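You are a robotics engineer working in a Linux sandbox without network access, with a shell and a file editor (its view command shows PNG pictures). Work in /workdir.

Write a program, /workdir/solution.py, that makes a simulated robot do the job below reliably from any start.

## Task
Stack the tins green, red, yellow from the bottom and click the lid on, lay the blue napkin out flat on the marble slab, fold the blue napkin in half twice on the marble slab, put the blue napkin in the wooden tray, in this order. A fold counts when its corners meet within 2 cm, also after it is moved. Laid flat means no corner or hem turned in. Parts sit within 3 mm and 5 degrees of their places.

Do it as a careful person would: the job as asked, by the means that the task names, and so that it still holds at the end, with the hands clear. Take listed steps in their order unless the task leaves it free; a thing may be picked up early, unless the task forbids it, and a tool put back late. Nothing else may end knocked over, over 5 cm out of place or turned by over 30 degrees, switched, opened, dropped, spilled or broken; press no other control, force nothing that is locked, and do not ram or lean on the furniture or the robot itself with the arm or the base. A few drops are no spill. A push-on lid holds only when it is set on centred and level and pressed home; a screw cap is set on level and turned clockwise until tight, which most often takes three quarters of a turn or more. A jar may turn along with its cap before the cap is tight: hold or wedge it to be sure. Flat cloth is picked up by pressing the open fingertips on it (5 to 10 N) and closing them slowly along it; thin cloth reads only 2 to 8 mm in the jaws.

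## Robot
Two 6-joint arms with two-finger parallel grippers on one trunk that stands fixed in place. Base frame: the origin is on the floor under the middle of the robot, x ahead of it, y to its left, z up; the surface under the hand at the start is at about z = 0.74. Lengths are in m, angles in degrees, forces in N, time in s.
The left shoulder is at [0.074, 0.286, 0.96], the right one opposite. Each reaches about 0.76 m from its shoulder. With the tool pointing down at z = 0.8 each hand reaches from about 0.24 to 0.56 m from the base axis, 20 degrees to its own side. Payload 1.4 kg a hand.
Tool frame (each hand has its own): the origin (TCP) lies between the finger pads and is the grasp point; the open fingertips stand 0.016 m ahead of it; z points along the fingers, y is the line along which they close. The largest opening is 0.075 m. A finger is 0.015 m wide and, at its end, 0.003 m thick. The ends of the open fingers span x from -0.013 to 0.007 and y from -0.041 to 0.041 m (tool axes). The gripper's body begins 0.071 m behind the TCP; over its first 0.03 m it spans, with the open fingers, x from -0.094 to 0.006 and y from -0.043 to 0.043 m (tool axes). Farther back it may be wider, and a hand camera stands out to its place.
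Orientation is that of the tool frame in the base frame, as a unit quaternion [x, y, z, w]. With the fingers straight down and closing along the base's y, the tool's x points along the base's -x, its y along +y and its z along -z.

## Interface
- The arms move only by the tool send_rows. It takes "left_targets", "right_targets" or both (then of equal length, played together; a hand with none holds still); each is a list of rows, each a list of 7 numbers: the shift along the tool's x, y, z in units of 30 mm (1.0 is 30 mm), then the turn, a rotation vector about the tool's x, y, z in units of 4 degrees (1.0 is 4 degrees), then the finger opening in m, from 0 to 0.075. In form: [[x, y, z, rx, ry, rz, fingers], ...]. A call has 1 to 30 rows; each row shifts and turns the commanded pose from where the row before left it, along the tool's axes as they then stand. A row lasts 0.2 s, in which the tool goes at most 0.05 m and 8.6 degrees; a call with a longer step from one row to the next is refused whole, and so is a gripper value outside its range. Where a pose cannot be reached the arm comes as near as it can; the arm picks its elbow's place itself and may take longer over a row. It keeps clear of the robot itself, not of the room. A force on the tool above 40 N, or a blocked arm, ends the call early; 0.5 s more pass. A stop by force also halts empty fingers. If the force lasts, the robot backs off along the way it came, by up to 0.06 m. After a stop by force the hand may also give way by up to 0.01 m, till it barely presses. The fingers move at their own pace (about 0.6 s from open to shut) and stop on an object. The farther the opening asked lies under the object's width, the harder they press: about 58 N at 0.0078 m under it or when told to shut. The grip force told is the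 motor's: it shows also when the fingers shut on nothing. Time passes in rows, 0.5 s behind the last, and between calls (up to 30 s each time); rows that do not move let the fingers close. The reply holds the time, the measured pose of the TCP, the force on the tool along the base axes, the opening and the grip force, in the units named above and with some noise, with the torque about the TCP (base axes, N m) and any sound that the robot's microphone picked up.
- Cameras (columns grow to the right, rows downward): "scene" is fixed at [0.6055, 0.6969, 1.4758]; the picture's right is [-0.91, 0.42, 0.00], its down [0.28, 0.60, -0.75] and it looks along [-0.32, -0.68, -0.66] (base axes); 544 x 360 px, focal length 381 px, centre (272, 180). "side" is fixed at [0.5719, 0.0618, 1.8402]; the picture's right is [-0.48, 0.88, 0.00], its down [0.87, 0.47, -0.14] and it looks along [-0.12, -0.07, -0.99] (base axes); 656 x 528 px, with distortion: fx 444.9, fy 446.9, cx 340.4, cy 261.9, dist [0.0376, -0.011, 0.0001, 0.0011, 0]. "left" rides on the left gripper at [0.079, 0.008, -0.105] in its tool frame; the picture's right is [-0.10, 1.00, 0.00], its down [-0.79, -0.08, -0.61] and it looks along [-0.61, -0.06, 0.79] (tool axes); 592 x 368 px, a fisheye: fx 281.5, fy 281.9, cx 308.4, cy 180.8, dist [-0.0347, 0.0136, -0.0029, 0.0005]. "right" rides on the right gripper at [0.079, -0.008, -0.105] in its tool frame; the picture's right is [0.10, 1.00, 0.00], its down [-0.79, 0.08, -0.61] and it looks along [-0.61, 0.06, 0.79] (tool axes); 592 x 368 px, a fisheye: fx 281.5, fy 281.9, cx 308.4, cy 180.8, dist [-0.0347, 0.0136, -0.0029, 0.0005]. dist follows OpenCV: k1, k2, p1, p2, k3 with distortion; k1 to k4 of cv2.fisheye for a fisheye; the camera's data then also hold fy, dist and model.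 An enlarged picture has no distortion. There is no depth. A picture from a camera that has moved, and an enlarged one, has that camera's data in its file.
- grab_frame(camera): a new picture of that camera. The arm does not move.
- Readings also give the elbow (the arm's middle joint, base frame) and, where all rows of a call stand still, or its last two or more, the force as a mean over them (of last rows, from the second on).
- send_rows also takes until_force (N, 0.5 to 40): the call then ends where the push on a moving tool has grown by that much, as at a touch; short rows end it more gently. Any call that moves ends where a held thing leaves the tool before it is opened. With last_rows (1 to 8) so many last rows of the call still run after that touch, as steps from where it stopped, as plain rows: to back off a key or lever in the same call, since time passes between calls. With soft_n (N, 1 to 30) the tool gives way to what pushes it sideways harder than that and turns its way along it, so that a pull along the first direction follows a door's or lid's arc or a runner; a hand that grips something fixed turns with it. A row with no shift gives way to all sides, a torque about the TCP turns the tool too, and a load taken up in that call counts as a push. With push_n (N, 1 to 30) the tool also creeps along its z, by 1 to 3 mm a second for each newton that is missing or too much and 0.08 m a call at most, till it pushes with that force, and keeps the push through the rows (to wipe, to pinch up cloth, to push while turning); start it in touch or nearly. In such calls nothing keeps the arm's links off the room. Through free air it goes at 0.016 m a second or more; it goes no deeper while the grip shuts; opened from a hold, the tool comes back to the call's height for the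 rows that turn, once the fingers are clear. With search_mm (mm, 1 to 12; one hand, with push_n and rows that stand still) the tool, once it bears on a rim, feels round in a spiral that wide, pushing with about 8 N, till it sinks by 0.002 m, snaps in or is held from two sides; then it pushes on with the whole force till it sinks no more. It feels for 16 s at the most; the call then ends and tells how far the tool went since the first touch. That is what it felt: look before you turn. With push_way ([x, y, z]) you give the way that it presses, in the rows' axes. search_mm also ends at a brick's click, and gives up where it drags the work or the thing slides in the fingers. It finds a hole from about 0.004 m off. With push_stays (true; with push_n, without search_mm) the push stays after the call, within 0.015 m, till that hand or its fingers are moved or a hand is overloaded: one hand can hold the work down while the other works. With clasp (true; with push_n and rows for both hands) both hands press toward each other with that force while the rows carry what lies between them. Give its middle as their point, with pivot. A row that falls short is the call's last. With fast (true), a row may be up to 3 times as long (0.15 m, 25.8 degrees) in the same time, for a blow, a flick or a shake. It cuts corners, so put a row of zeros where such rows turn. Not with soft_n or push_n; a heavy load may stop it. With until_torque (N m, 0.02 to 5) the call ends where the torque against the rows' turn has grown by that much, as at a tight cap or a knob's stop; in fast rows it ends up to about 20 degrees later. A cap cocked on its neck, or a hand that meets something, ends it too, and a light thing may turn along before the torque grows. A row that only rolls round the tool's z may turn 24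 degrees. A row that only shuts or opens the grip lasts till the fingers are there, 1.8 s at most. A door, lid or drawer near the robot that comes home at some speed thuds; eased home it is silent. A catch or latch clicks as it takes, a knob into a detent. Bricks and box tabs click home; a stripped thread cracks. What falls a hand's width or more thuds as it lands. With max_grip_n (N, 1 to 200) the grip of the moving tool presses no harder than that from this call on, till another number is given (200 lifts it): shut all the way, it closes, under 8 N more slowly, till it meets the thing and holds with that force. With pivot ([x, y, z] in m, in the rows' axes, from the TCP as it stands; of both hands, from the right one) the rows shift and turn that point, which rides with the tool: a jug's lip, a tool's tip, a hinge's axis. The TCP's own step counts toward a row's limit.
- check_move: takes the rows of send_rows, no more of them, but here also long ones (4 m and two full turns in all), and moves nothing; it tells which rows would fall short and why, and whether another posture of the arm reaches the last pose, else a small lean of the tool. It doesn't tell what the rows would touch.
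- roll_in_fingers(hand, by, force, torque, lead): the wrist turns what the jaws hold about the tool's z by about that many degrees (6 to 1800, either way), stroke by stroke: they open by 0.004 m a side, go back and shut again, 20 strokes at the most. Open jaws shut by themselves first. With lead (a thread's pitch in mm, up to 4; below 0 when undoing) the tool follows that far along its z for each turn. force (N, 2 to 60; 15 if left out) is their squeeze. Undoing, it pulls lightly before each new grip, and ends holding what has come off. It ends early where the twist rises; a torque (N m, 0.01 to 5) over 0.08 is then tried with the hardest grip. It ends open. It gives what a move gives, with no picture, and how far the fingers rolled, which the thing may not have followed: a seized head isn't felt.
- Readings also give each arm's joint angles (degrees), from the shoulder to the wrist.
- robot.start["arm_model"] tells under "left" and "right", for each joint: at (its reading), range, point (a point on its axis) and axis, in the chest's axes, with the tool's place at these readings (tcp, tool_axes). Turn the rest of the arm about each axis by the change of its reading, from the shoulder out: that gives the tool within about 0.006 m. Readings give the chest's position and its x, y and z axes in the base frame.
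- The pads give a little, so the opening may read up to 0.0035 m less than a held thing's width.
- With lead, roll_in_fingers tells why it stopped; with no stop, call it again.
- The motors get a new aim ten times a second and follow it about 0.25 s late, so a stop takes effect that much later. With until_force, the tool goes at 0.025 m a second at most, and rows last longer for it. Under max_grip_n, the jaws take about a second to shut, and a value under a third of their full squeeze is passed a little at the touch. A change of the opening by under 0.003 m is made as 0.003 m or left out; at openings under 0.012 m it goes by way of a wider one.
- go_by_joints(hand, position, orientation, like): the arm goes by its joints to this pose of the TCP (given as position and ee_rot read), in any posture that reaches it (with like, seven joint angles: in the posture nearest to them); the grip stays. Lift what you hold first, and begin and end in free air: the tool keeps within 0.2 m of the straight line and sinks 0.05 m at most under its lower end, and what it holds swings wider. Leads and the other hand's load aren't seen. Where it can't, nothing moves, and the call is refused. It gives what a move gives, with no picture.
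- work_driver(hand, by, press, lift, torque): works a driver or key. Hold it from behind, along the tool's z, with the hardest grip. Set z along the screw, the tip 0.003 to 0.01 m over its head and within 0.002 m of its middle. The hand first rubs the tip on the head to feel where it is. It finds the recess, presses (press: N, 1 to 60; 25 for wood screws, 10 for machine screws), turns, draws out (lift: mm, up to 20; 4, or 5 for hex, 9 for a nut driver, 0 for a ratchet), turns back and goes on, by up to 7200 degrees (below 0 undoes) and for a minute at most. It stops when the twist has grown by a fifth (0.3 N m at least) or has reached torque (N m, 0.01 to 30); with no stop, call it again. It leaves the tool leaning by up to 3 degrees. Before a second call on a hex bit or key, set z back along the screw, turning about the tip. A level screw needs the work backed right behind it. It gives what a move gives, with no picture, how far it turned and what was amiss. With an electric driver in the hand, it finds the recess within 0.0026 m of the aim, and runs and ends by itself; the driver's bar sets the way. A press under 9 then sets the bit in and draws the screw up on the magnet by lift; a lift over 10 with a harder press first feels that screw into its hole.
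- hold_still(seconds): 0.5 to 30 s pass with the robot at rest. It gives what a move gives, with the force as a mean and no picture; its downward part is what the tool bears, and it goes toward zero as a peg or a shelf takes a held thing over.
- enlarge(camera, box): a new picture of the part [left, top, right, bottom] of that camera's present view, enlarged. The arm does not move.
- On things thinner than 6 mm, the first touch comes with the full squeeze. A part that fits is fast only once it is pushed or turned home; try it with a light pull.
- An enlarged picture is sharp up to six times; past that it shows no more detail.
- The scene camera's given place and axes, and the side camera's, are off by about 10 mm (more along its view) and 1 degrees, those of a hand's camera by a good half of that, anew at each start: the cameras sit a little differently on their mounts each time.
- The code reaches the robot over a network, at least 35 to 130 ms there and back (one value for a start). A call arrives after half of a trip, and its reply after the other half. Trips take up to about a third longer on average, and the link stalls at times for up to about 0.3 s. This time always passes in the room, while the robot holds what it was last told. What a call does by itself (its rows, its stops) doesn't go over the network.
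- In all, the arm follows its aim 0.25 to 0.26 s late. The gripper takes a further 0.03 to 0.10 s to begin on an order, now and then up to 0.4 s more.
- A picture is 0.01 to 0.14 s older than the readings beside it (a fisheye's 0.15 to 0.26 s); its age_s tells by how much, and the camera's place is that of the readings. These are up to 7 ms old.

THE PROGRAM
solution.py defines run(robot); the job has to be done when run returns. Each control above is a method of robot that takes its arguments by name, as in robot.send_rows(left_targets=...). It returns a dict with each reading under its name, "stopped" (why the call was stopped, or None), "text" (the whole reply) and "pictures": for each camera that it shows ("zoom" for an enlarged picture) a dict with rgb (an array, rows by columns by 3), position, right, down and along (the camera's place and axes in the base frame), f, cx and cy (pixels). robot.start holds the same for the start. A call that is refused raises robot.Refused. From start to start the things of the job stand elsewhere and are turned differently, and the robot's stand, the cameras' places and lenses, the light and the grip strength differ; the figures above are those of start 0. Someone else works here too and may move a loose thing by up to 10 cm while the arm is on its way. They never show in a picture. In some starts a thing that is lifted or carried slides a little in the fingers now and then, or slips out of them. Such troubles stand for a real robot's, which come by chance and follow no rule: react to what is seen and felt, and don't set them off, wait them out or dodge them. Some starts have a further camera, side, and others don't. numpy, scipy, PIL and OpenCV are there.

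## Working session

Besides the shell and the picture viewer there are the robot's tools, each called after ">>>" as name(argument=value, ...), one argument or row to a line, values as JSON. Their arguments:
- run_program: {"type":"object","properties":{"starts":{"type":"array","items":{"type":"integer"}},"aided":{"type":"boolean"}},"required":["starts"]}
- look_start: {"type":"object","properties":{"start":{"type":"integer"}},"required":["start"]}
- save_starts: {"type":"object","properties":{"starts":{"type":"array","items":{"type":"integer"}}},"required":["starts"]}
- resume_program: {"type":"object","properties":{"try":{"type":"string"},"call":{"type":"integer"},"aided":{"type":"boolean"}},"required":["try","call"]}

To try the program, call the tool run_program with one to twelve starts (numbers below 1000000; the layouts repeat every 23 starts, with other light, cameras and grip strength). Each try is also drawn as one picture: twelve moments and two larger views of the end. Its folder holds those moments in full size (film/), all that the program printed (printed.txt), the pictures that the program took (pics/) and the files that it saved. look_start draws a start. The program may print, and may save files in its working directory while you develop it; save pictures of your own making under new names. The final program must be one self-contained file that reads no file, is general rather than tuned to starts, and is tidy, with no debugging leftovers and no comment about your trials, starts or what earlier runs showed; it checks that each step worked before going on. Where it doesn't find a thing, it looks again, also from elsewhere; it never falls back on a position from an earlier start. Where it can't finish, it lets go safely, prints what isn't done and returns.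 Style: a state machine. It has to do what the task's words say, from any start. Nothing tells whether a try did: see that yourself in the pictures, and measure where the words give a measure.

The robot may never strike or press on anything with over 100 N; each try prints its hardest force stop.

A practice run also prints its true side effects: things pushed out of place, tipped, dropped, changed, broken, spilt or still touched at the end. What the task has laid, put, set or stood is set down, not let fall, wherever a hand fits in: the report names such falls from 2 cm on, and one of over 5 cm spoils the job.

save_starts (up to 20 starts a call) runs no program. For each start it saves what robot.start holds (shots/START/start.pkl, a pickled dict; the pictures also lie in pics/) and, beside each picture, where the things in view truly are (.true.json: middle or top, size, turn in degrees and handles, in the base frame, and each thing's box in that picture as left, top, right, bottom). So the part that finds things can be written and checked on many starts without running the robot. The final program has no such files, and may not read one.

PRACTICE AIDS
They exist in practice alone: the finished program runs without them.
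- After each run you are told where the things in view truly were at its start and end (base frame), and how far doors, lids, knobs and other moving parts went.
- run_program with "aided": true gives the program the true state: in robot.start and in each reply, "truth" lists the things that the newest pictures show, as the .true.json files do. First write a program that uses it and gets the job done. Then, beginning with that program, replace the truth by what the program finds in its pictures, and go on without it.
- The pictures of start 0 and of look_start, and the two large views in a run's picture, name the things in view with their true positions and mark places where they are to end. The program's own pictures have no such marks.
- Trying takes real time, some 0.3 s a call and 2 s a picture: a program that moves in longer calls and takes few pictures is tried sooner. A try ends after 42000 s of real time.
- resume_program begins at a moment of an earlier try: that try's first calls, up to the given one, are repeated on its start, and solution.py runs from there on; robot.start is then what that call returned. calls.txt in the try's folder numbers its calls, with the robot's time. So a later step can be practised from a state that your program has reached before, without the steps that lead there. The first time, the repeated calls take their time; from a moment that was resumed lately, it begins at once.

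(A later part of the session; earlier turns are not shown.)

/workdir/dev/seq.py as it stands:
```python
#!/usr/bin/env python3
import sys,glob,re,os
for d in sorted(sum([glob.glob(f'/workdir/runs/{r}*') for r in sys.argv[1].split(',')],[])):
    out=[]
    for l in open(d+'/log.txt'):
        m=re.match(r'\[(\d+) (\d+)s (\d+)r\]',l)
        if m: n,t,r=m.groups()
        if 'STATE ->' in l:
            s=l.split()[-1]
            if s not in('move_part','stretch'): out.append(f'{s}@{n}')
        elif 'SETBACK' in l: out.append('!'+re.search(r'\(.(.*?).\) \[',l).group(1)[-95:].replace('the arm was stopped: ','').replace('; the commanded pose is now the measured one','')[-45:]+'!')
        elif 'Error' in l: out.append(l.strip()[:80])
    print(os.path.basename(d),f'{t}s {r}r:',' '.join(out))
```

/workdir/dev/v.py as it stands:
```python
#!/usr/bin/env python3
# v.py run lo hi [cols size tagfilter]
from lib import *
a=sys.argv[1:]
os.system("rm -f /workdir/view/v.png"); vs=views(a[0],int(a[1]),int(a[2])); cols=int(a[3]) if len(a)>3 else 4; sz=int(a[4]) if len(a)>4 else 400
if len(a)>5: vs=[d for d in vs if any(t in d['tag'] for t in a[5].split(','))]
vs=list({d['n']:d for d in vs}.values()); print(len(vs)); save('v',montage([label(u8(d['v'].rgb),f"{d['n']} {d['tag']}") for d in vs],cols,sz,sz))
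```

View /workdir/view/v.png

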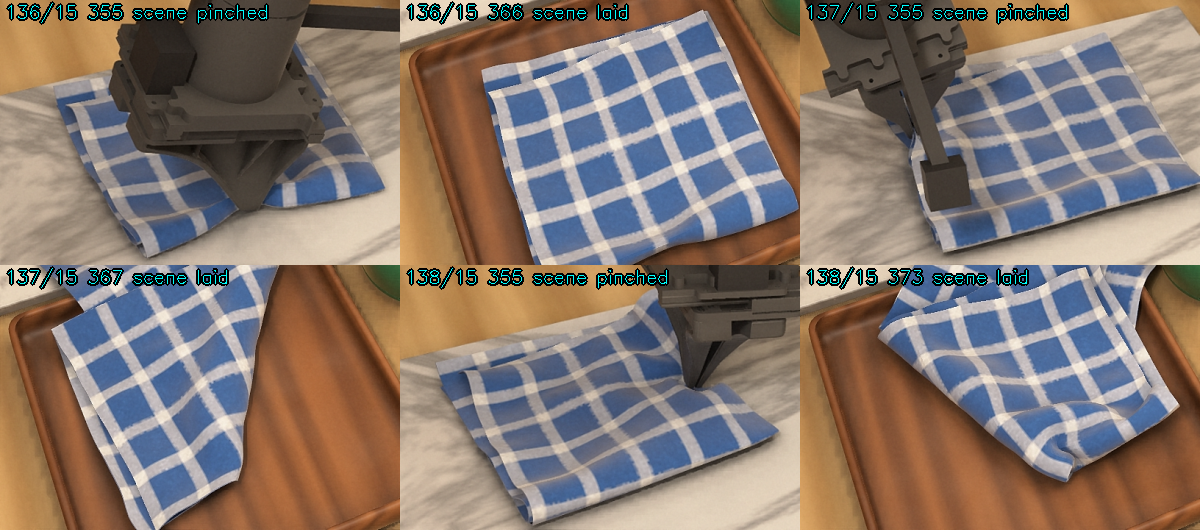

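```bash
cd /workdir/dev; python3 seq.py 119; cat n.py | head -30; python3 n.py 119_start22,119_start41,119_start18 8 200 scrape,lay_flat,centre
```

```text
119_start1 2071s 4536r: find_parts@72 find_napkin@249 draw_out@253 draw_out@291 lay_flat@325 scrape@341 fold_once@367 unfold@421 !caught two layers! find_napkin@434 unfold@438 !caught two layers! find_napkin@450 unfold@454 !caught two layers! find_napkin@466 unfold@470 !e arm was blocked (arm near the robot's body)! find_napkin@482 draw_out@489 lay_flat@519 fold_once@540 near@578 unfold@595 draw_out@595 draw_out@631 draw_out@663 lay_flat@691 scrape@715 fold_once@741 near@790 unfold@804 !the cloth did not come up between the fingers! find_napkin@816 unfold@820 !caught two layers! find_napkin@831 unfold@835 centre@854 centre@871 fold_once@888 unfold@940 !caught two layers! find_napkin@953 unfold@957 centre@979 centre@995 fold_once@1012 unfold@1051 !the cloth did not come up between the fingers! find_napkin@1064 unfold@1068 !the cloth did not come up between the fingers! find_napkin@1080 fold_twice@1084 put_away@1114 done@1137
119_start18 1728s 4522r: find_parts@71 find_napkin@268 draw_out@272 draw_out@304 draw_out@334 draw_out@369 draw_out@403 draw_out@439 lay_flat@470 scrape@491 scrape@514 scrape@538 lay_flat@563 !out of reach! find_napkin@574 scrape@581 !out of reach! find_napkin@600 scrape@606 scrape@630 lay_flat@656 ! 16 (left hand): the held thing left the tool! find_napkin@672 draw_out@676 lay_flat@716 scrape@737 scrape@759 scrape@784 draw_out@807 draw_out@835 draw_out@866 lay_flat@897 centre@918 scrape@932 scrape@952 scrape@974 if time.time()-SPY.t0>LIMIT and not j.folds: raise TimeoutError('dev limit') TimeoutError: dev limit
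119_start2 1760s 1625r: find_parts@71 !the yellow part is not where it was! find_parts@209 !the yellow part is not where it was! find_parts@220 !not in sight: red, yellow! find_parts@262 !the yellow part is not where it was! find_parts@275 !not in sight: red, yellow! find_parts@317 !not in sight: red, yellow! find_parts@360 !not in sight: red, yellow! find_parts@403 !not in sight: red, yellow! find_parts@445 !not in sight: red, yellow! find_parts@488 !not in sight: red, yellow! find_parts@531 !not in sight: red, yellow! find_parts@573 !not in sight: red, yellow! find_parts@616 !not in sight: red, yellow! find_parts@658 !the yellow part is not where it was! find_parts@671 !not in sight: red, yellow! find_parts@712 !not in sight: red, yellow! find_parts@755 !the yellow part is not where it was! find_parts@799 !the yellow part is not where it was! find_parts@818 !the yellow part is not where it was! find_parts@830 !the yellow part is not where it was! find_parts@842 !not in sight: red, yellow! find_parts@884 !not in sight: red, yellow! find_parts@927 !not in sight: red, yellow! find_parts@970 !the yellow part is not where it was! find_parts@983 !not in sight: red, yellow! find_parts@1025 !not in sight: red, yellow! find_parts@1068 !not in sight: red, yellow! find_parts@1110 !not in sight: red, yellow! find_parts@1153 !the yellow part is not where it was! find_parts@1197 !the yellow part is not where it was! find_parts@1212
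119_start21 2243s 4501r: find_parts@72 find_napkin@339 draw_out@343 draw_out@380 lay_flat@411 centre@432 scrape@446 scrape@468 scrape@490 fold_once@518 near@577 unfold@591 scrape@613 fold_once@638 near@661 unfold@674 lay_flat@693 fold_once@710 near@767 unfold@784 !caught two layers! find_napkin@796 unfold@803 scrape@824 centre@844 fold_once@858 near@913 unfold@930 !caught two layers! find_napkin@942 unfold@946 scrape@967 centre@992 scrape@1009 fold_once@1034 unfold@1089 lay_flat@1109 !the cloth did not come up between the fingers! find_napkin@1122 lay_flat@1129 centre@1151 scrape@1168 scrape@1188 scrape@1213 lay_flat@1236 draw_out@1258 lay_flat@1291 scrape@1312 if time.time()-SPY.t0>LIMIT and not j.folds: raise TimeoutError('dev limit') TimeoutError: dev limit
119_start22 1839s 4561r: find_parts@71 find_napkin@250 draw_out@254 draw_out@287 draw_out@321 draw_out@356 lay_flat@390 scrape@408 fold_once@433 near@486 unfold@502 lay_flat@523 lay_flat@543 lay_flat@563 lay_flat@585 lay_flat@603 lay_flat@621 lay_flat@640 draw_out@658 draw_out@690 lay_flat@720 scrape@741 scrape@766 scrape@788 lay_flat@816 scrape@837 scrape@860 scrape@882 lay_flat@907 scrape@930 scrape@954 scrape@978 if time.time()-SPY.t0>LIMIT and not j.folds: raise TimeoutError('dev limit') TimeoutError: dev limit
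119_start27 2400s 4922r: find_parts@72 find_napkin@225 draw_out@229 scrape@265 scrape@287 scrape@310 lay_flat@332 centre@350 fold_once@365 unfold@418 !caught two layers! find_napkin@431 unfold@435 scrape@456 fold_once@478 unfold@530 !caught two layers! find_napkin@543 unfold@547 !caught two layers! find_napkin@558 unfold@565 !the napkin slipped from the fingers! find_napkin@578 draw_out@585 lay_flat@620 scrape@641 fold_once@663 unfold@713 !the cloth did not come up between the fingers! find_napkin@726 unfold@730 draw_out@730 lay_flat@762 scrape@783 scrape@806 scrape@829 lay_flat@852 scrape@874 scrape@896 scrape@919 lay_flat@942 scrape@962 scrape@985 scrape@1008 lay_flat@1031 scrape@1052 scrape@1076 scrape@1100 fold_once@1121 unfold@1175 scrape@1197 scrape@1220 fold_once@1244 centre@1300 centre@1316 fold_twice@1328 !the cloth did not come up between the fingers! find_napkin@1339 centre@1343 fold_twice@1358 !the cloth did not come up between the fingers! find_napkin@1368 centre@1372 fold_twice@1384 put_away@1415 done@1438
119_start3 2494s 4882r: find_parts@72 find_napkin@241 draw_out@245 lay_flat@277 fold_once@297 near@353 unfold@370 !caught two layers! find_napkin@382 unfold@389 !caught two layers! find_napkin@401 unfold@405 !caught two layers! find_napkin@417 unfold@424 !e arm was blocked (arm near the robot's body)! find_napkin@436 scrape@443 scrape@463 centre@491 centre@505 fold_once@519 unfold@568 draw_out@569 draw_out@601 lay_flat@635 fold_once@656 near@706 unfold@719 !caught two layers! find_napkin@731 unfold@738 scrape@759 centre@782 fold_once@797 unfold@847 centre@870 fold_once@887 unfold@924 !out of reach! find_napkin@938 scrape@948 centre@968 fold_once@983 unfold@1034 scrape@1056 centre@1073 fold_once@1090 unfold@1131 scrape@1153 fold_once@1176 fold_twice@1211 !the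 cloth did not come up between the fingers! find_napkin@1223 fold_twice@1228 !the cloth did not come up between the fingers! find_napkin@1239 fold_twice@1244 !the cloth did not come up between the fingers! find_napkin@1255 fold_twice@1260 !the cloth did not come up between the fingers! find_napkin@1271 fold_twice@1276 !the cloth did not come up between the fingers! find_napkin@1287 fold_twice@1292 !the cloth did not come up between the fingers! find_napkin@1303 fold_twice@1311 !the cloth did not come up between the fingers! find_napkin@1322 fold_twice@1330 !the cloth did not come up between the fingers! find_napkin@1341 fold_twice@1346 !the napkin is not in sight! find_napkin@1371 fetch@1391 if time.time()-SPY.t0>LIMIT and not j.folds: raise TimeoutError('dev limit') TimeoutError: dev limit
119_start32 2240s 4504r: find_parts@72 find_napkin@367 draw_out@371 !the cloth did not come up between the fingers! find_napkin@380 draw_out@383 lay_flat@415 scrape@433 fold_once@459 unfold@510 scrape@533 centre@562 fold_once@585 unfold@637 draw_out@666 draw_out@698 lay_flat@732 scrape@759 scrape@781 scrape@804 lay_flat@834 scrape@853 scrape@882 scrape@904 lay_flat@932 scrape@961 fold_once@983 near@1035 unfold@1048 !caught two layers! find_napkin@1060 unfold@1064 !caught two layers! find_napkin@1076 unfold@1080 !the napkin slipped from the fingers! find_napkin@1093 draw_out@1098 lay_flat@1126 centre@1147 scrape@1161 scrape@1183 scrape@1206 lay_flat@1230 scrape@1251 scrape@1274 scrape@1297 draw_out@1320 if time.time()-SPY.t0>LIMIT and not j.folds: raise TimeoutError('dev limit') TimeoutError: dev limit
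119_start4 1928s 4578r: find_parts@72 !w 7 (left hand): the held thing left the tool! find_parts@103 !the lid part is not where it was! find_parts@207 find_napkin@255 draw_out@259 draw_out@290 draw_out@325 lay_flat@362 centre@384 fold_once@399 unfold@439 lay_flat@461 centre@485 centre@499 fold_once@514 near@552 unfold@568 !the cloth did not come up between the fingers! find_napkin@580 near@584 unfold@596 !caught two layers! find_napkin@608 unfold@612 scrape@633 fold_once@657 unfold@687 draw_out@706 lay_flat@742 centre@763 fold_once@776 unfold@832 lay_flat@854 lay_flat@875 draw_out@896 draw_out@927 draw_out@958 draw_out@990 lay_flat@1022 if time.time()-SPY.t0>LIMIT and not j.folds: raise TimeoutError('dev limit') TimeoutError: dev limit
119_start41 1980s 4533r: find_parts@71 find_napkin@262 draw_out@266 draw_out@299 lay_flat@330 scrape@351 scrape@373 scrape@396 lay_flat@415 scrape@434 scrape@458 scrape@482 lay_flat@504 scrape@525 scrape@547 scrape@569 lay_flat@591 scrape@612 scrape@635 scrape@657 lay_flat@680 scrape@701 scrape@725 scrape@751 lay_flat@773 scrape@791 scrape@815 scrape@836 lay_flat@860 scrape@881 scrape@904 scrape@927 lay_flat@949 scrape@968 scrape@992 scrape@1015 lay_flat@1039 scrape@1060 scrape@1084 scrape@1108 lay_flat@1132 scrape@1153 scrape@1174 scrape@1198 lay_flat@1222 scrape@1243 if time.time()-SPY.t0>LIMIT and not j.folds: raise TimeoutError('dev limit') TimeoutError: dev limit
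119_start6 2011s 4643r: find_parts@72 find_napkin@248 draw_out@252 draw_out@285 lay_flat@318 scrape@339 fold_once@360 unfold@397 !caught two layers! find_napkin@410 unfold@414 !out of reach! find_napkin@426 lay_flat@433 fold_once@453 near@507 near@521 unfold@534 lay_flat@552 lay_flat@573 lay_flat@591 draw_out@612 draw_out@648 lay_flat@679 scrape@700 scrape@725 fold_once@750 near@801 unfold@814 centre@835 fold_once@852 unfold@889 !the cloth did not come up between the fingers! find_napkin@902 unfold@906 !the cloth did not come up between the fingers! find_napkin@918 unfold@922 !the cloth did not come up between the fingers! find_napkin@934 unfold@941 !17 (right hand): the held thing left the tool! find_napkin@952 lay_flat@960 fold_once@981 near@1030 fold_twice@1044 !the cloth did not come up between the fingers! find_napkin@1054 fold_twice@1059 !the cloth did not come up between the fingers! find_napkin@1070 fold_twice@1075 put_away@1107 done@1130
119_start9 2017s 4584r: find_parts@71 !w 4 (left hand): the held thing left the tool! find_parts@215 find_napkin@341 draw_out@345 draw_out@382 lay_flat@417 scrape@444 fold_once@468 unfold@522 !the cloth did not come up between the fingers! find_napkin@535 unfold@542 !caught two layers! find_napkin@554 unfold@561 !caught two layers! find_napkin@573 unfold@580 !caught two layers! find_napkin@592 unfold@599 draw_out@599 lay_flat@636 scrape@657 scrape@687 scrape@711 lay_flat@735 scrape@754 scrape@778 scrape@802 lay_flat@826 scrape@847 centre@874 scrape@889 fold_once@912 unfold@967 lay_flat@986 draw_out@1005 draw_out@1039 draw_out@1076 draw_out@1111 draw_out@1148 if time.time()-SPY.t0>LIMIT and not j.folds: raise TimeoutError('dev limit') TimeoutError: dev limit
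#!/usr/bin/env python3
# n.py RUNGLOB cols size [who filter] [lo hi]
import sys,os; sys.path.insert(0,"/workdir/dev"); os.system("rm -f /workdir/view/v.png")
from lib import *
def recs(run):
    for r in sorted(set(sum([glob.glob(f'/workdir/runs/{a}')+glob.glob(f'/workdir/runs/{a}_*') for a in run.split(',')],[]))):
        for f in sorted(glob.glob(r+'/n/*.pkl')):
            d=pickle.load(open(f,'rb')); d['name']=os.path.basename(r).replace('_start','/'); yield d
def draw(d,size,R=0.23):
    im=cv2.imdecode(d['im'],1); o=d['outline']; c=(o.min(0)+o.max(0))/2; k=size/(2*R); h=(len(im)-1)/2000
    px=lambda p:tuple(((np.array(p)-c)[:2]*k+size/2).round().astype(int).tolist())
    M=np.array([[k/1000,0,(d['centre'][0]-h-c[0])*k+size/2],[0,k/1000,(d['centre'][1]-h-c[1])*k+size/2]])
    im=cv2.warpAffine(cv2.GaussianBlur(im,(0,0),max(0.3,350/k)),M,(size,size))
    if d['true'] is not None:
        for i,p in enumerate(d['true']): cv2.circle(im,px(p),4,[(255,0,0),(255,255,0),(0,255,0),(255,0,255)][i],2)
    for e,i in d['bites']: cv2.line(im,px(e-0.01*i),px(e+0.028*i),(255,60,0),3)
    cv2.line(im,px(d['hem'][0]-0.008*AHEAD),px(d['hem'][1]-0.008*AHEAD),(0,255,0),1)
    for j,t in enumerate([f"{d['name']} {d['n']}",f"{d['who']} {d['open']}"]):
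        for col,w in (((0,0,0),3),((255,255,255),1)): cv2.putText(im,t,(2,[11,size-4][j]),0,0.42,col,w,cv2.LINE_AA)
    return im
if __name__=='__main__':
    a=sys.argv[1:]; ds=[d for d in recs(a[0]) if (len(a)<4 or any(t in d['who'] for t in a[3].split(','))) and (len(a)<6 or int(a[4])<=d['n']<=int(a[5]))]
    print(len(ds)); save('v',montage([draw(d,int(a[2]),float(os.environ.get('R',0.23))) for d in ds],int(a[1])))
class Top:
    def __init__(s,im): s.im=im.astype(np.float32); s.glare=245
    def sample(s,p): return s.im
    def shows(s,p): return s.im.sum(-1)>0
def cloth_of(d):
    im=cv2.imdecode(d['im'],1); return Cloth(Plan(d['centre'],(len(im)-1)/2000,0.001),[Top(im)])
76
```

View /workdir/view/v.png

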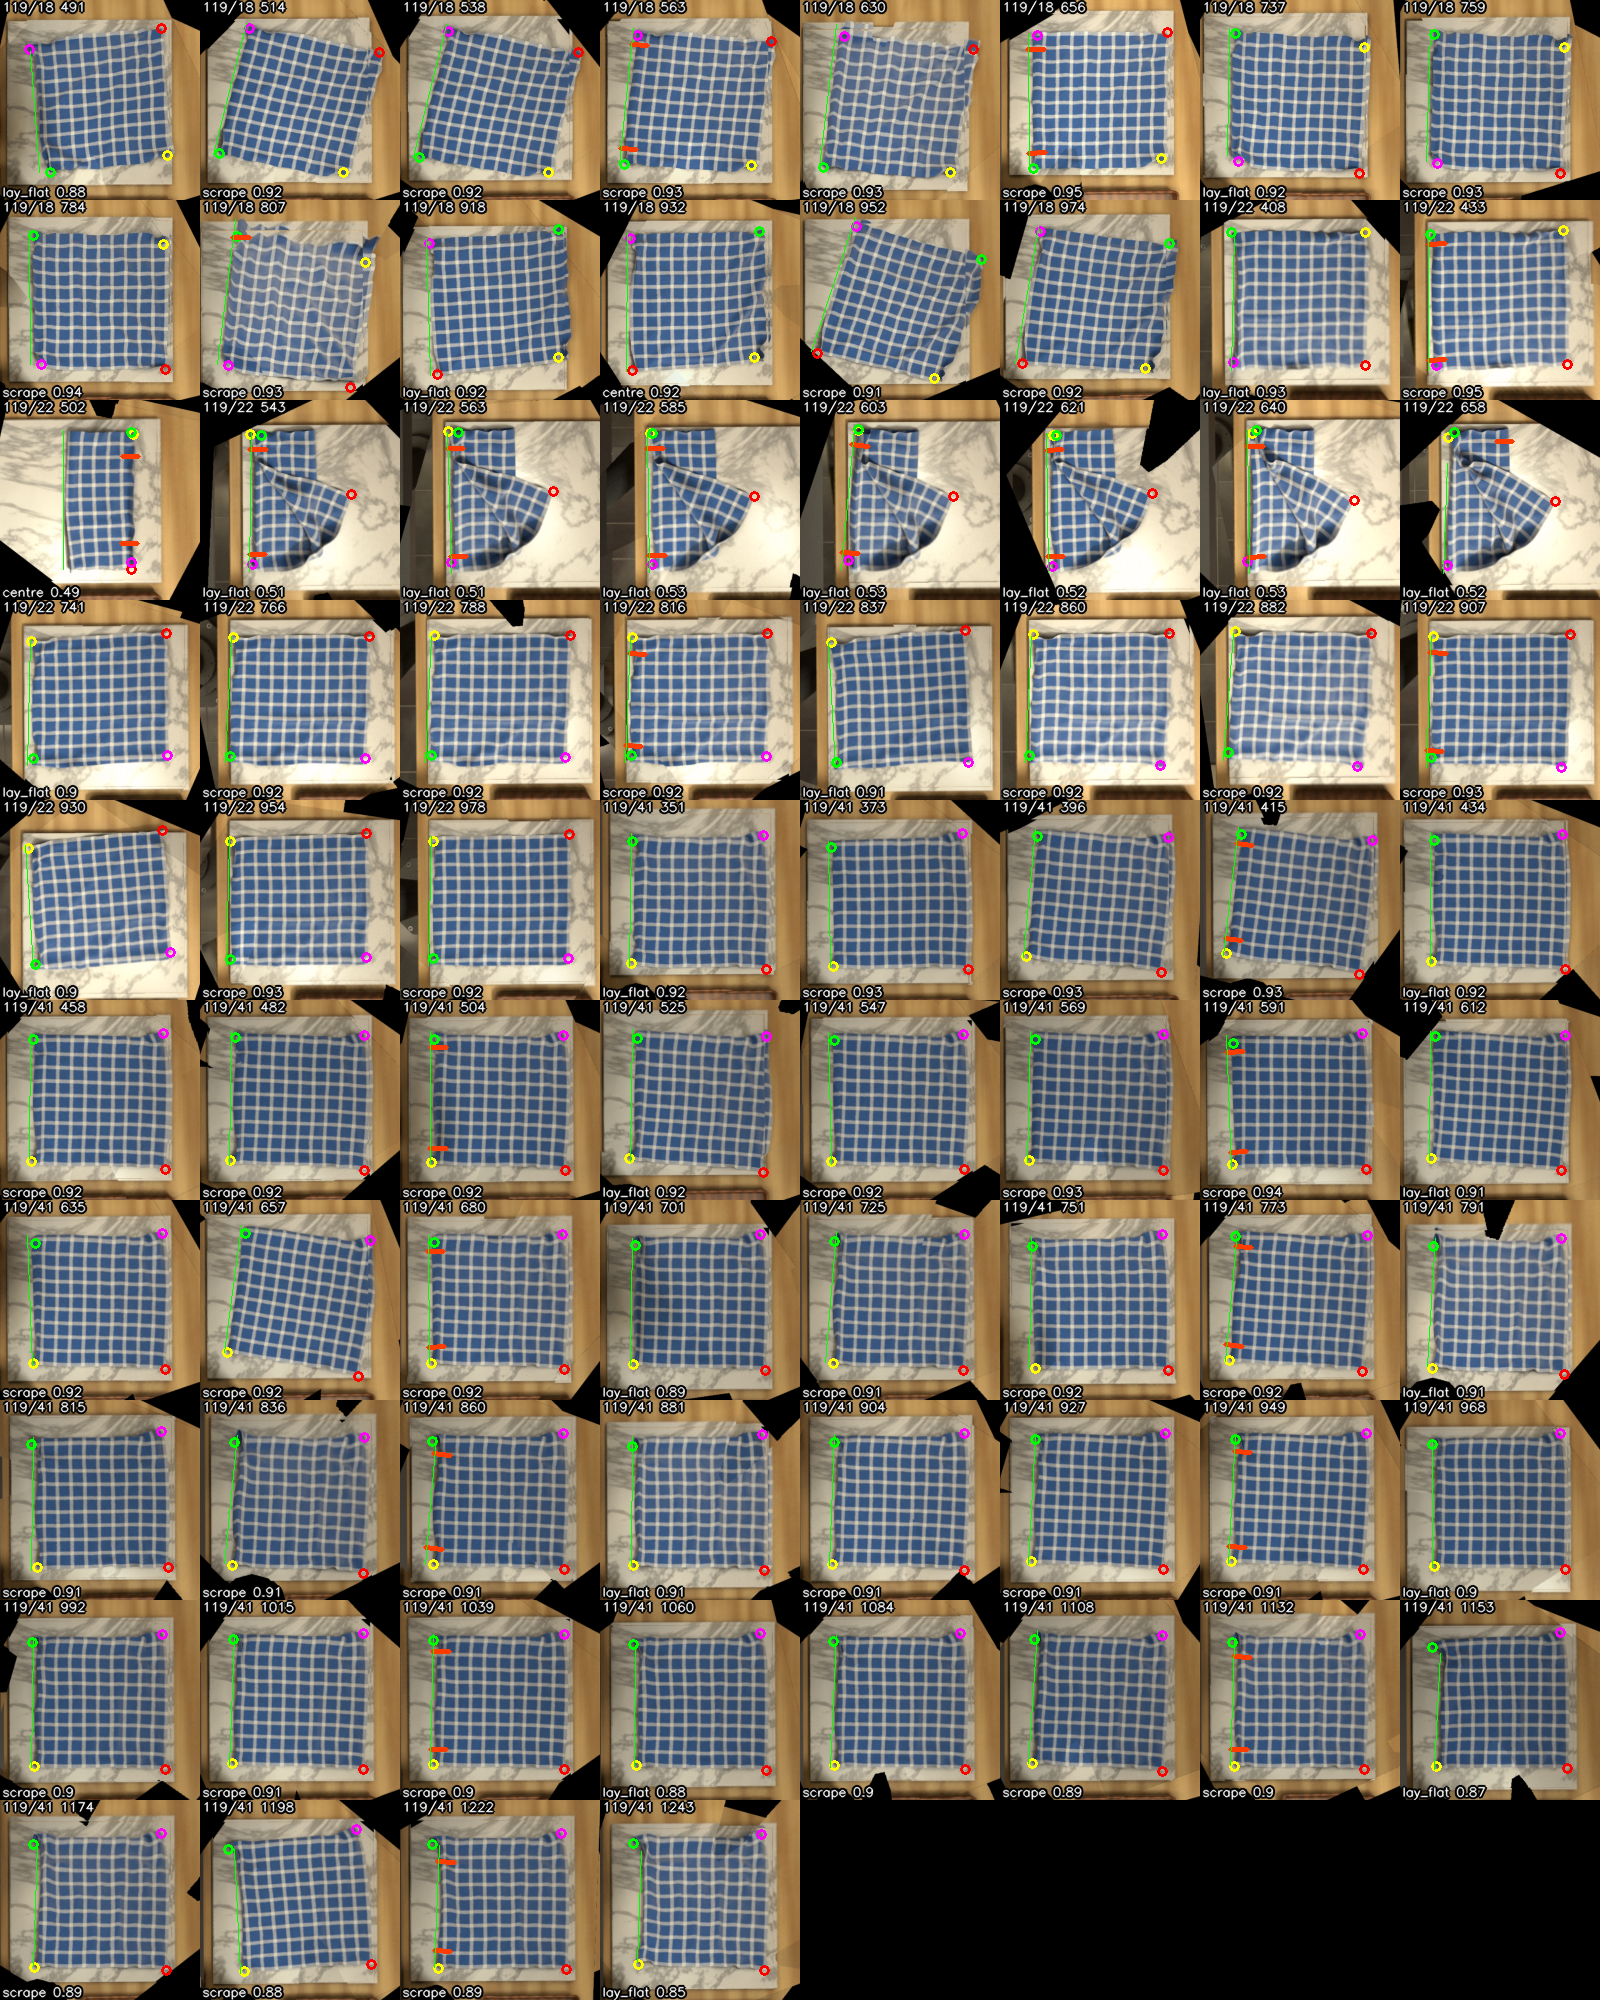

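```bash
cd /workdir/dev; awk -F'[][ ]' '$2>=1290 && $2<=1372' ../runs/119_start3/log.txt | cut -c1-210; python3 v.py 119_start3 1285 1392 4 400
```

```text
[1290 2311s 4591r]   REPLY send_rows None ['stops so far: 1'] [-36.0, -8.8, 0.0, 101.1, 68.9, 91.8, 4.0] [-15.4, 1.8, 0.0, 90.7, 74.9, 51.1, 71.3]
[1291 2312s 4592r]   REPLY hold_still None ['stops so far: 1'] [-36.0, -8.8, 0.0, 101.1, 68.9, 91.8, 4.0] [-15.4, 1.8, 0.0, 90.7, 74.9, 51.0, 71.2]
[1292 2312s 4593r]   seen search 1 share 0.51 hem [0.321] open 0.5
[1292 2312s 4593r]   SHAPE find_napkin -> fold_twice sides [154, 306, 147, 317] cg [6, 6, 2, 5] eg 8 true [310, 26, 299, 22] [310, 299] 0.5
[1292 2312s 4593r] NAP  [[531, -176, 751], [540, 134, 751], [514, 134, 751], [525, -164, 768]] open 0.5 top 0.774 jaws []
[1292 2312s 4593r] STATE -> fold_twice
[1293 2316s 4595r]   REPLY send_rows None ['stops so far: 1'] [-36.0, -8.8, 0.0, 101.1, 68.9, 91.8, 4.0] [-41.8, -11.9, 0.0, 100.4, 66.1, 92.2, -1.8]
[1294 2319s 4598r]   REPLY send_rows None ['stops so far: 1'] [24.6, 28.2, 0.0, 113.6, 6.8, 100.3, 20.9] [-42.0, -11.9, 0.0, 100.4, 66.1, 92.1, -1.8]
[1295 2321s 4600r]   REPLY send_rows None ['stops so far: 1'] [23.9, 37.7, 0.0, 111.2, -0.5, 100.2, 20.6] [-42.0, -11.9, 0.0, 100.4, 66.1, 92.1, -1.8]
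[1296 2322s 4603r]   REPLY send_rows None ['stops so far: 1'] [23.7, 37.7, 0.0, 112.0, -1.2, 100.2, 19.9] [-41.9, -11.9, 0.0, 100.4, 66.1, 92.1, -1.8]
[1297 2323s 4605r]   REPLY send_rows None ['stops so far: 1'] [24.0, 37.2, 0.0, 111.8, -0.4, 100.3, 20.0] [-42.0, -11.9, 0.0, 100.4, 66.1, 92.1, -1.8]
[1298 2323s 4606r]   REPLY send_rows None ['stops so far: 1'] [23.7, 37.0, 0.0, 111.6, -0.5, 100.3, 20.2] [-42.0, -11.9, 0.0, 100.4, 66.1, 92.1, -1.8]
[1299 2325s 4609r]   REPLY send_rows None ['stops so far: 1'] [23.7, 37.9, 0.0, 111.6, 0.1, 100.3, 20.1] [-42.0, -11.9, 0.0, 100.4, 66.1, 92.1, -1.8]
[1300 2326s 4613r]   REPLY send_rows None ['stops so far: 1'] [24.0, 37.9, 0.0, 111.6, 0.2, 100.1, 20.1] [-42.0, -11.9, 0.0, 100.4, 66.1, 92.1, -1.8]
[1301 2328s 4621r]   REPLY send_rows None ['stops so far: 1'] [26.2, 39.2, 0.0, 109.4, 0.8, 101.1, 22.8] [-42.0, -11.9, 0.0, 100.4, 66.1, 92.1, -1.8]
[1301 2328s 4621r]   release at [1.6]
[1302 2329s 4624r]   REPLY send_rows None ['stops so far: 1'] [26.6, 39.4, 0.0, 109.1, 0.8, 101.4, 23.1] [-42.0, -11.9, 0.0, 100.4, 66.1, 92.1, -1.8]
[1303 2332s 4632r]   REPLY send_rows None ['stops so far: 1'] [27.1, 27.5, 0.0, 112.4, 10.6, 101.5, 23.5] [-42.0, -11.9, 0.0, 100.4, 66.1, 92.1, -1.8]
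[1303 2332s 4632r]   drawn [('left', 24.6, [-23, -15, 61], 'yaw -1 z [ 0.56 -0.06 -0.82]')]
[1303 2332s 4632r] SETBACK fold_twice Setback('the cloth did not come up between the fingers') ['fold_twice', 'fold_twice', '_fold2', 'fold', '_pn', 'pinch']
[1303 2332s 4632r] STATE -> find_napkin
[1304 2332s 4632r] SPREAD fold_twice [22, 14] [[531, -176, 1], [535, 134, 1], [521, 133, 2], [525, -164, 18]] top 24
[1305 2335s 4634r]   REPLY send_rows None ['stops so far: 1'] [-36.2, -8.3, 0.0, 100.4, 69.3, 91.6, 3.9] [-41.9, -11.9, 0.0, 100.4, 66.1, 92.1, -1.8]
[1306 2340s 4638r]   REPLY send_rows None ['stops so far: 1'] [-36.3, -8.3, 0.0, 100.4, 69.5, 91.6, 3.7] [73.5, -14.6, 0.0, 95.7, 78.6, 119.7, -60.9]
[1307 2341s 4638r]   REPLY hold_still None ['stops so far: 1'] [-36.3, -8.3, 0.0, 100.4, 69.5, 91.6, 3.7] [73.5, -14.6, 0.0, 95.7, 78.6, 119.6, -60.9]
[1309 2342s 4640r]   REPLY send_rows None ['stops so far: 1'] [-36.3, -8.3, 0.0, 100.4, 69.5, 91.6, 3.7] [73.8, -6.2, 0.0, 96.6, 62.4, 132.6, -76.1]
[1310 2344s 4641r]   REPLY hold_still None ['stops so far: 1'] [-36.3, -8.3, 0.0, 100.4, 69.5, 91.6, 3.7] [73.8, -6.2, 0.0, 96.6, 62.5, 132.6, -76.1]
[1311 2344s 4642r]   seen search 2 share 0.51 hem [0.322] open 0.49
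[1311 2344s 4642r]   SHAPE find_napkin -> fold_twice sides [153, 304, 145, 325] cg [6, 5, 5, 6] eg 10 true [310, 14, 297, 22] [309, 299] 0.49
[1311 2344s 4642r] NAP  [[531, -176, 751], [535, 134, 751], [521, 133, 752], [525, -164, 768]] open 0.49 top 0.774 jaws []
[1311 2344s 4642r] STATE -> fold_twice
[1312 2349s 4646r]   REPLY send_rows None ['stops so far: 1'] [-36.3, -8.3, 0.0, 100.4, 69.5, 91.6, 3.7] [-42.0, -11.9, 0.0, 100.2, 66.0, 92.9, -2.3]
[1313 2353s 4649r]   REPLY send_rows None ['stops so far: 1'] [22.9, 28.1, 0.0, 113.4, 6.2, 97.7, 20.5] [-42.1, -11.9, 0.0, 100.2, 66.0, 92.7, -2.3]
[1314 2354s 4650r]   REPLY send_rows None ['stops so far: 1'] [22.6, 37.2, 0.0, 112.2, -1.7, 97.6, 20.4] [-42.1, -11.9, 0.0, 100.2, 66.0, 92.8, -2.3]
[1315 2355s 4652r]   REPLY send_rows None ['stops so far: 1'] [22.8, 37.1, 0.0, 112.5, -1.9, 98.1, 20.1] [-42.1, -11.9, 0.0, 100.2, 66.0, 92.8, -2.3]
[1316 2356s 4655r]   REPLY send_rows None ['stops so far: 1'] [22.5, 37.2, 0.0, 112.5, -1.5, 97.9, 20.2] [-42.1, -11.9, 0.0, 100.2, 66.0, 92.8, -2.3]
[1317 2357s 4656r]   REPLY send_rows None ['stops so far: 1'] [22.6, 36.6, 0.0, 112.6, -1.7, 98.1, 20.2] [-42.1, -11.9, 0.0, 100.2, 66.0, 92.8, -2.3]
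[1318 2358s 4658r]   REPLY send_rows None ['stops so far: 1'] [22.4, 37.4, 0.0, 112.7, -1.7, 98.0, 20.0] [-42.1, -11.9, 0.0, 100.2, 66.0, 92.8, -2.3]
[1319 2359s 4661r]   REPLY send_rows None ['stops so far: 1'] [22.5, 37.4, 0.0, 112.8, -1.8, 97.8, 19.9] [-42.1, -11.9, 0.0, 100.2, 66.0, 92.8, -2.3]
[1320 2361s 4670r]   REPLY send_rows None ['stops so far: 1'] [25.0, 38.6, 0.0, 110.6, -0.6, 98.8, 22.4] [-42.1, -11.9, 0.0, 100.2, 66.0, 92.8, -2.3]
[1320 2361s 4670r]   release at [1.6]
[1321 2362s 4673r]   REPLY send_rows None ['stops so far: 1'] [25.4, 38.5, 0.0, 110.9, -1.2, 98.3, 22.9] [-42.1, -11.9, 0.0, 100.2, 66.0, 92.8, -2.3]
[1322 2365s 4678r]   REPLY send_rows None ['stops so far: 1'] [25.9, 26.0, 0.0, 115.0, 7.9, 98.4, 23.2] [-42.1, -11.9, 0.0, 100.2, 66.0, 92.8, -2.3]
[1322 2365s 4678r]   drawn [('left', 25.4, [-26, -17, 62], 'yaw -0 z [ 0.56 -0.11 -0.82]')]
[1322 2365s 4678r] SETBACK fold_twice Setback('the cloth did not come up between the fingers') ['fold_twice', 'fold_twice', '_fold2', 'fold', '_pn', 'pinch']
[1322 2365s 4678r] STATE -> find_napkin
[1323 2365s 4678r] SPREAD fold_twice [22, 14] [[531, -176, 1], [536, 135, 1], [522, 135, 2], [525, -164, 18]] top 24
[1324 2368s 4680r]   REPLY send_rows None ['stops so far: 1'] [-36.5, -8.5, 0.0, 100.7, 69.0, 91.3, 3.6] [-42.1, -11.9, 0.0, 100.2, 66.0, 92.8, -2.3]
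[1325 2371s 4682r]   REPLY send_rows None ['stops so far: 1'] [-36.5, -8.5, 0.0, 100.7, 69.0, 91.4, 3.6] [19.2, 5.9, 0.0, 91.3, 52.9, 70.4, 91.6]
[1326 2372s 4682r]   REPLY hold_still None ['stops so far: 1'] [-36.5, -8.5, 0.0, 100.7, 69.0, 91.4, 3.6] [19.2, 5.9, 0.0, 91.2, 53.0, 70.4, 91.6]
[1328 2378s 4686r]   REPLY send_rows None ['stops so far: 1'] [-36.5, -8.5, 0.0, 100.7, 69.0, 91.4, 3.6] [42.8, 22.9, 0.0, 61.2, 74.2, 101.6, -67.8]
[1329 2379s 4687r]   REPLY hold_still None ['stops so far: 1'] [-36.5, -8.5, 0.0, 100.7, 69.0, 91.4, 3.6] [42.8, 22.8, 0.0, 61.2, 74.2, 101.6, -67.8]
[1330 2379s 4687r]   seen search 2 share 0.51 hem [0.318] open 0.49
[1330 2379s 4687r]   SHAPE find_napkin -> fold_twice sides [154, 312, 144, 314] cg [5, 5, 5, 4] eg 8 true [311, 14, 299, 22] [311, 300] 0.49
[1330 2379s 4687r] NAP  [[531, -176, 751], [536, 135, 751], [522, 135, 752], [525, -164, 768]] open 0.49 top 0.774 jaws []
[1330 2379s 4687r] STATE -> fold_twice
[1331 2384s 4690r]   REPLY send_rows None ['stops so far: 1'] [-36.5, -8.5, 0.0, 100.7, 69.0, 91.4, 3.6] [-41.8, -12.3, 0.0, 100.6, 66.3, 93.1, -2.3]
[1332 2388s 4692r]   REPLY send_rows None ['stops so far: 1'] [20.4, 29.6, 0.0, 108.9, 14.2, 92.0, 20.5] [-41.9, -12.3, 0.0, 100.7, 66.3, 93.1, -2.3]
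[1333 2389s 4693r]   REPLY send_rows None ['stops so far: 1'] [20.4, 38.5, 0.0, 106.6, 7.3, 92.1, 20.5] [-41.9, -12.3, 0.0, 100.7, 66.3, 93.1, -2.3]
[1334 2390s 4694r]   REPLY send_rows None ['stops so far: 1'] [20.6, 38.4, 0.0, 107.4, 6.4, 92.8, 21.2] [-41.9, -12.3, 0.0, 100.7, 66.3, 93.1, -2.3]
[1335 2391s 4696r]   REPLY send_rows None ['stops so far: 1'] [21.1, 38.5, 0.0, 107.1, 7.1, 93.1, 21.2] [-41.9, -12.3, 0.0, 100.7, 66.3, 93.1, -2.3]
[1336 2392s 4697r]   REPLY send_rows None ['stops so far: 1'] [21.1, 38.3, 0.0, 106.4, 7.8, 93.0, 21.2] [-41.9, -12.3, 0.0, 100.7, 66.3, 93.1, -2.3]
[1337 2393s 4699r]   REPLY send_rows None ['stops so far: 1'] [20.8, 39.1, 0.0, 106.7, 7.7, 93.1, 21.1] [-41.9, -12.3, 0.0, 100.7, 66.3, 93.1, -2.3]
[1338 2394s 4701r]   REPLY send_rows None ['stops so far: 1'] [21.2, 39.0, 0.0, 106.7, 7.7, 93.0, 21.2] [-41.9, -12.3, 0.0, 100.7, 66.3, 93.1, -2.3]
[1339 2396s 4706r]   REPLY send_rows None ['stops so far: 1'] [23.8, 40.4, 0.0, 104.3, 9.2, 95.1, 23.6] [-41.9, -12.3, 0.0, 100.7, 66.3, 93.1, -2.3]
[1339 2396s 4706r]   release at [0.0]
[1340 2397s 4709r]   REPLY send_rows None ['stops so far: 1'] [24.3, 40.4, 0.0, 104.4, 8.0, 93.9, 23.6] [-41.9, -12.3, 0.0, 100.7, 66.3, 93.1, -2.3]
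[1341 2400s 4715r]   REPLY send_rows None ['stops so far: 1'] [24.3, 29.3, 0.0, 106.9, 17.4, 93.7, 23.5] [-41.9, -12.3, 0.0, 100.7, 66.3, 93.1, -2.3]
[1341 2400s 4715r]   drawn [('left', 25.0, [-19, -19, 65], 'yaw -0 z [ 0.48 -0.14 -0.87]')]
[1341 2400s 4715r] SETBACK fold_twice Setback('the cloth did not come up between the fingers') ['fold_twice', 'fold_twice', '_fold2', 'fold', '_pn', 'pinch']
[1341 2400s 4715r] STATE -> find_napkin
[1342 2400s 4715r] SPREAD fold_twice [22, 26] [[531, -176, 1], [542, 133, 1], [516, 133, 1], [525, -164, 18]] top 25
[1343 2403s 4717r]   REPLY send_rows None ['stops so far: 1'] [-36.6, -8.9, 0.0, 100.9, 69.3, 91.5, 3.3] [-41.9, -12.3, 0.0, 100.7, 66.3, 93.1, -2.3]
[1344 2408s 4719r]   REPLY send_rows None ['stops so far: 1'] [-36.7, -8.9, 0.0, 100.9, 69.3, 91.5, 3.3] [49.4, -8.6, 0.0, 77.2, 79.2, 107.1, -86.4]
[1345 2409s 4720r]   REPLY hold_still None ['stops so far: 1'] [-36.6, -8.9, 0.0, 100.9, 69.3, 91.5, 3.3] [49.4, -8.7, 0.0, 77.2, 79.3, 107.1, -86.4]
[1346 2409s 4721r]   seen search 1 share 0.51 hem [0.32] open 0.49
[1346 2409s 4721r]   SHAPE find_napkin -> fold_twice sides [155, 306, 147, 315] cg [6, 5, 2, 5] eg 8 true [309, 26, 298, 22] [309, 298] 0.49
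[1346 2409s 4721r] NAP  [[531, -176, 751], [542, 133, 751], [516, 133, 751], [525, -164, 768]] open 0.49 top 0.775 jaws []
[1346 2409s 4721r] STATE -> fold_twice
[1347 2415s 4723r]   REPLY send_rows None ['stops so far: 1'] [-36.6, -8.9, 0.0, 100.9, 69.3, 91.5, 3.3] [-42.5, -12.3, 0.0, 100.9, 66.2, 92.5, -2.8]
[1348 2418s 4726r]   REPLY send_rows None ['stops so far: 1'] [24.0, 29.0, 0.0, 112.6, 6.9, 99.9, 20.0] [-42.5, -12.5, 0.0, 101.0, 66.2, 92.5, -2.8]
[1349 2420s 4727r]   REPLY send_rows None ['stops so far: 1'] [23.6, 38.3, 0.0, 110.9, -0.9, 99.7, 19.8] [-42.5, -12.5, 0.0, 101.0, 66.2, 92.5, -2.8]
[1350 2421s 4729r]   REPLY send_rows None ['stops so far: 1'] [23.6, 38.1, 0.0, 111.1, -0.5, 99.8, 19.8] [-42.5, -12.5, 0.0, 101.0, 66.2, 92.5, -2.8]
[1351 2421s 4731r]   REPLY send_rows None ['stops so far: 1'] [23.6, 37.2, 0.0, 111.4, -0.5, 100.0, 19.8] [-42.5, -12.5, 0.0, 101.0, 66.2, 92.5, -2.8]
[1352 2423s 4735r]   REPLY send_rows None ['stops so far: 1'] [23.5, 37.7, 0.0, 112.1, -0.4, 100.0, 19.3] [-42.5, -12.5, 0.0, 101.0, 66.2, 92.5, -2.8]
[1353 2424s 4739r]   REPLY send_rows None ['stops so far: 1'] [24.0, 37.7, 0.0, 112.3, -0.6, 100.2, 19.5] [-42.5, -12.5, 0.0, 101.0, 66.2, 92.5, -2.8]
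[1354 2426s 4750r]   REPLY send_rows None ['stops so far: 1'] [26.6, 38.9, 0.0, 110.1, 0.2, 101.2, 22.2] [-42.5, -12.5, 0.0, 101.0, 66.2, 92.5, -2.8]
[1354 2426s 4750r]   drawn [('left', 3.5, [-3, -20, 4], 'yaw -1 z [ 0.58 -0.07 -0.81]')]
[1355 2432s 4774r]   REPLY send_rows None ['stops so far: 1'] [48.3, 60.6, 0.0, 66.2, 19.7, 105.1, 46.4] [-42.5, -12.5, 0.0, 101.0, 66.2, 92.5, -2.8]
[1356 2434s 4782r]   REPLY send_rows None ['stops so far: 1'] [50.9, 68.3, 0.0, 48.7, 30.2, 106.8, 49.3] [-42.5, -12.5, 0.0, 101.0, 66.2, 92.5, -2.8]
[1357 2435s 4786r]   REPLY send_rows None ['stops so far: 1'] [51.0, 70.4, 0.0, 47.2, 31.4, 107.4, 49.0] [-42.5, -12.5, 0.0, 101.0, 66.2, 92.5, -2.8]
[1358 2438s 4794r]   REPLY send_rows None ['stops so far: 1'] [51.9, 58.3, 0.0, 58.5, 33.4, 107.3, 49.6] [-42.5, -12.5, 0.0, 101.0, 66.2, 92.5, -2.8]
[1358 2438s 4794r] SPREAD released [70, 58, 21, 75, 56, 44] [[521, -201, 1], [489, -140, 16], [498, -204, 54], [516, -189, 17]] top 62
[1359 2440s 4802r]   REPLY send_rows None ['stops so far: 1'] [43.0, 64.2, 0.0, 53.7, 23.3, 91.6, 3.4] [-42.5, -12.5, 0.0, 101.0, 66.2, 92.5, -2.8]
[1360 2441s 4805r]   REPLY send_rows None ['stops so far: 1'] [43.0, 67.0, 0.0, 54.8, 18.9, 91.6, 3.4] [-42.5, -12.5, 0.0, 101.0, 66.2, 92.5, -2.8]
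[1361 2442s 4808r]   REPLY send_rows None ['stops so far: 1'] [43.3, 67.6, 0.0, 53.9, 19.3, 92.1, 3.0] [-42.5, -12.5, 0.0, 101.0, 66.2, 92.5, -2.8]
[1362 2443s 4810r]   REPLY send_rows None ['stops so far: 1'] [43.0, 67.7, 0.0, 53.1, 20.0, 92.0, 2.8] [-42.5, -12.5, 0.0, 101.0, 66.2, 92.5, -2.8]
[1363 2445s 4816r]   REPLY send_rows None ['stops so far: 1'] [45.4, 76.2, 0.0, 36.6, 27.8, 93.5, 4.8] [-42.5, -12.5, 0.0, 101.0, 66.2, 92.5, -2.8]
[1364 2446s 4819r]   REPLY send_rows None ['stops so far: 1'] [45.8, 77.4, 0.0, 34.4, 29.3, 93.8, 5.0] [-42.5, -12.5, 0.0, 101.0, 66.2, 92.5, -2.8]
[1365 2446s 4822r]   REPLY send_rows None ['stops so far: 1'] [45.7, 77.8, 0.0, 33.3, 30.4, 93.9, 5.0] [-42.5, -12.5, 0.0, 101.0, 66.2, 92.5, -2.8]
[1366 2448s 4826r]   REPLY send_rows None ['stops so far: 1'] [45.8, 78.5, 0.0, 32.7, 30.5, 93.9, 5.0] [-42.5, -12.5, 0.0, 101.0, 66.2, 92.5, -2.8]
[1367 2450s 4833r]   REPLY send_rows None ['stops so far: 1'] [45.6, 75.5, 0.0, 33.4, 33.2, 93.5, 5.2] [-42.5, -12.5, 0.0, 101.0, 66.2, 92.5, -2.8]
[1367 2450s 4833r] SPREAD smoothed [36, 24, 6, 17, 32, 20] [[524, -222, -9], [550, -200, 4], [543, -216, 5], [525, -218, -4]] top 38
[1368 2455s 4851r]   REPLY send_rows None ['stops so far: 1'] [-36.6, -8.6, 0.0, 100.3, 69.1, 91.3, 3.5] [-42.5, -12.5, 0.0, 101.0, 66.2, 92.5, -2.8]
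[1369 2458s 4857r]   REPLY send_rows None ['stops so far: 1'] [-36.6, -8.6, 0.0, 100.3, 69.0, 91.4, 3.5] [-10.7, -5.4, 0.0, 85.8, 69.2, 65.5, 73.9]
[1370 2459s 4858r]   REPLY hold_still None ['stops so far: 1'] [-36.6, -8.6, 0.0, 100.3, 69.0, 91.4, 3.5] [-10.8, -5.4, 0.0, 85.7, 69.2, 65.5, 73.8]
[1371 2459s 4859r] SETBACK fold_twice Setback('the napkin is not in sight') ['fold_twice', 'fold_twice', 'observe', '__init__']
[1371 2459s 4859r] STATE -> find_napkin
[1372 2459s 4859r] SPREAD fold_twice [81] [[506, 306, -2], [329, 419, 45], [297, 445, -128], [485, 381, 20]] top 45
18
```

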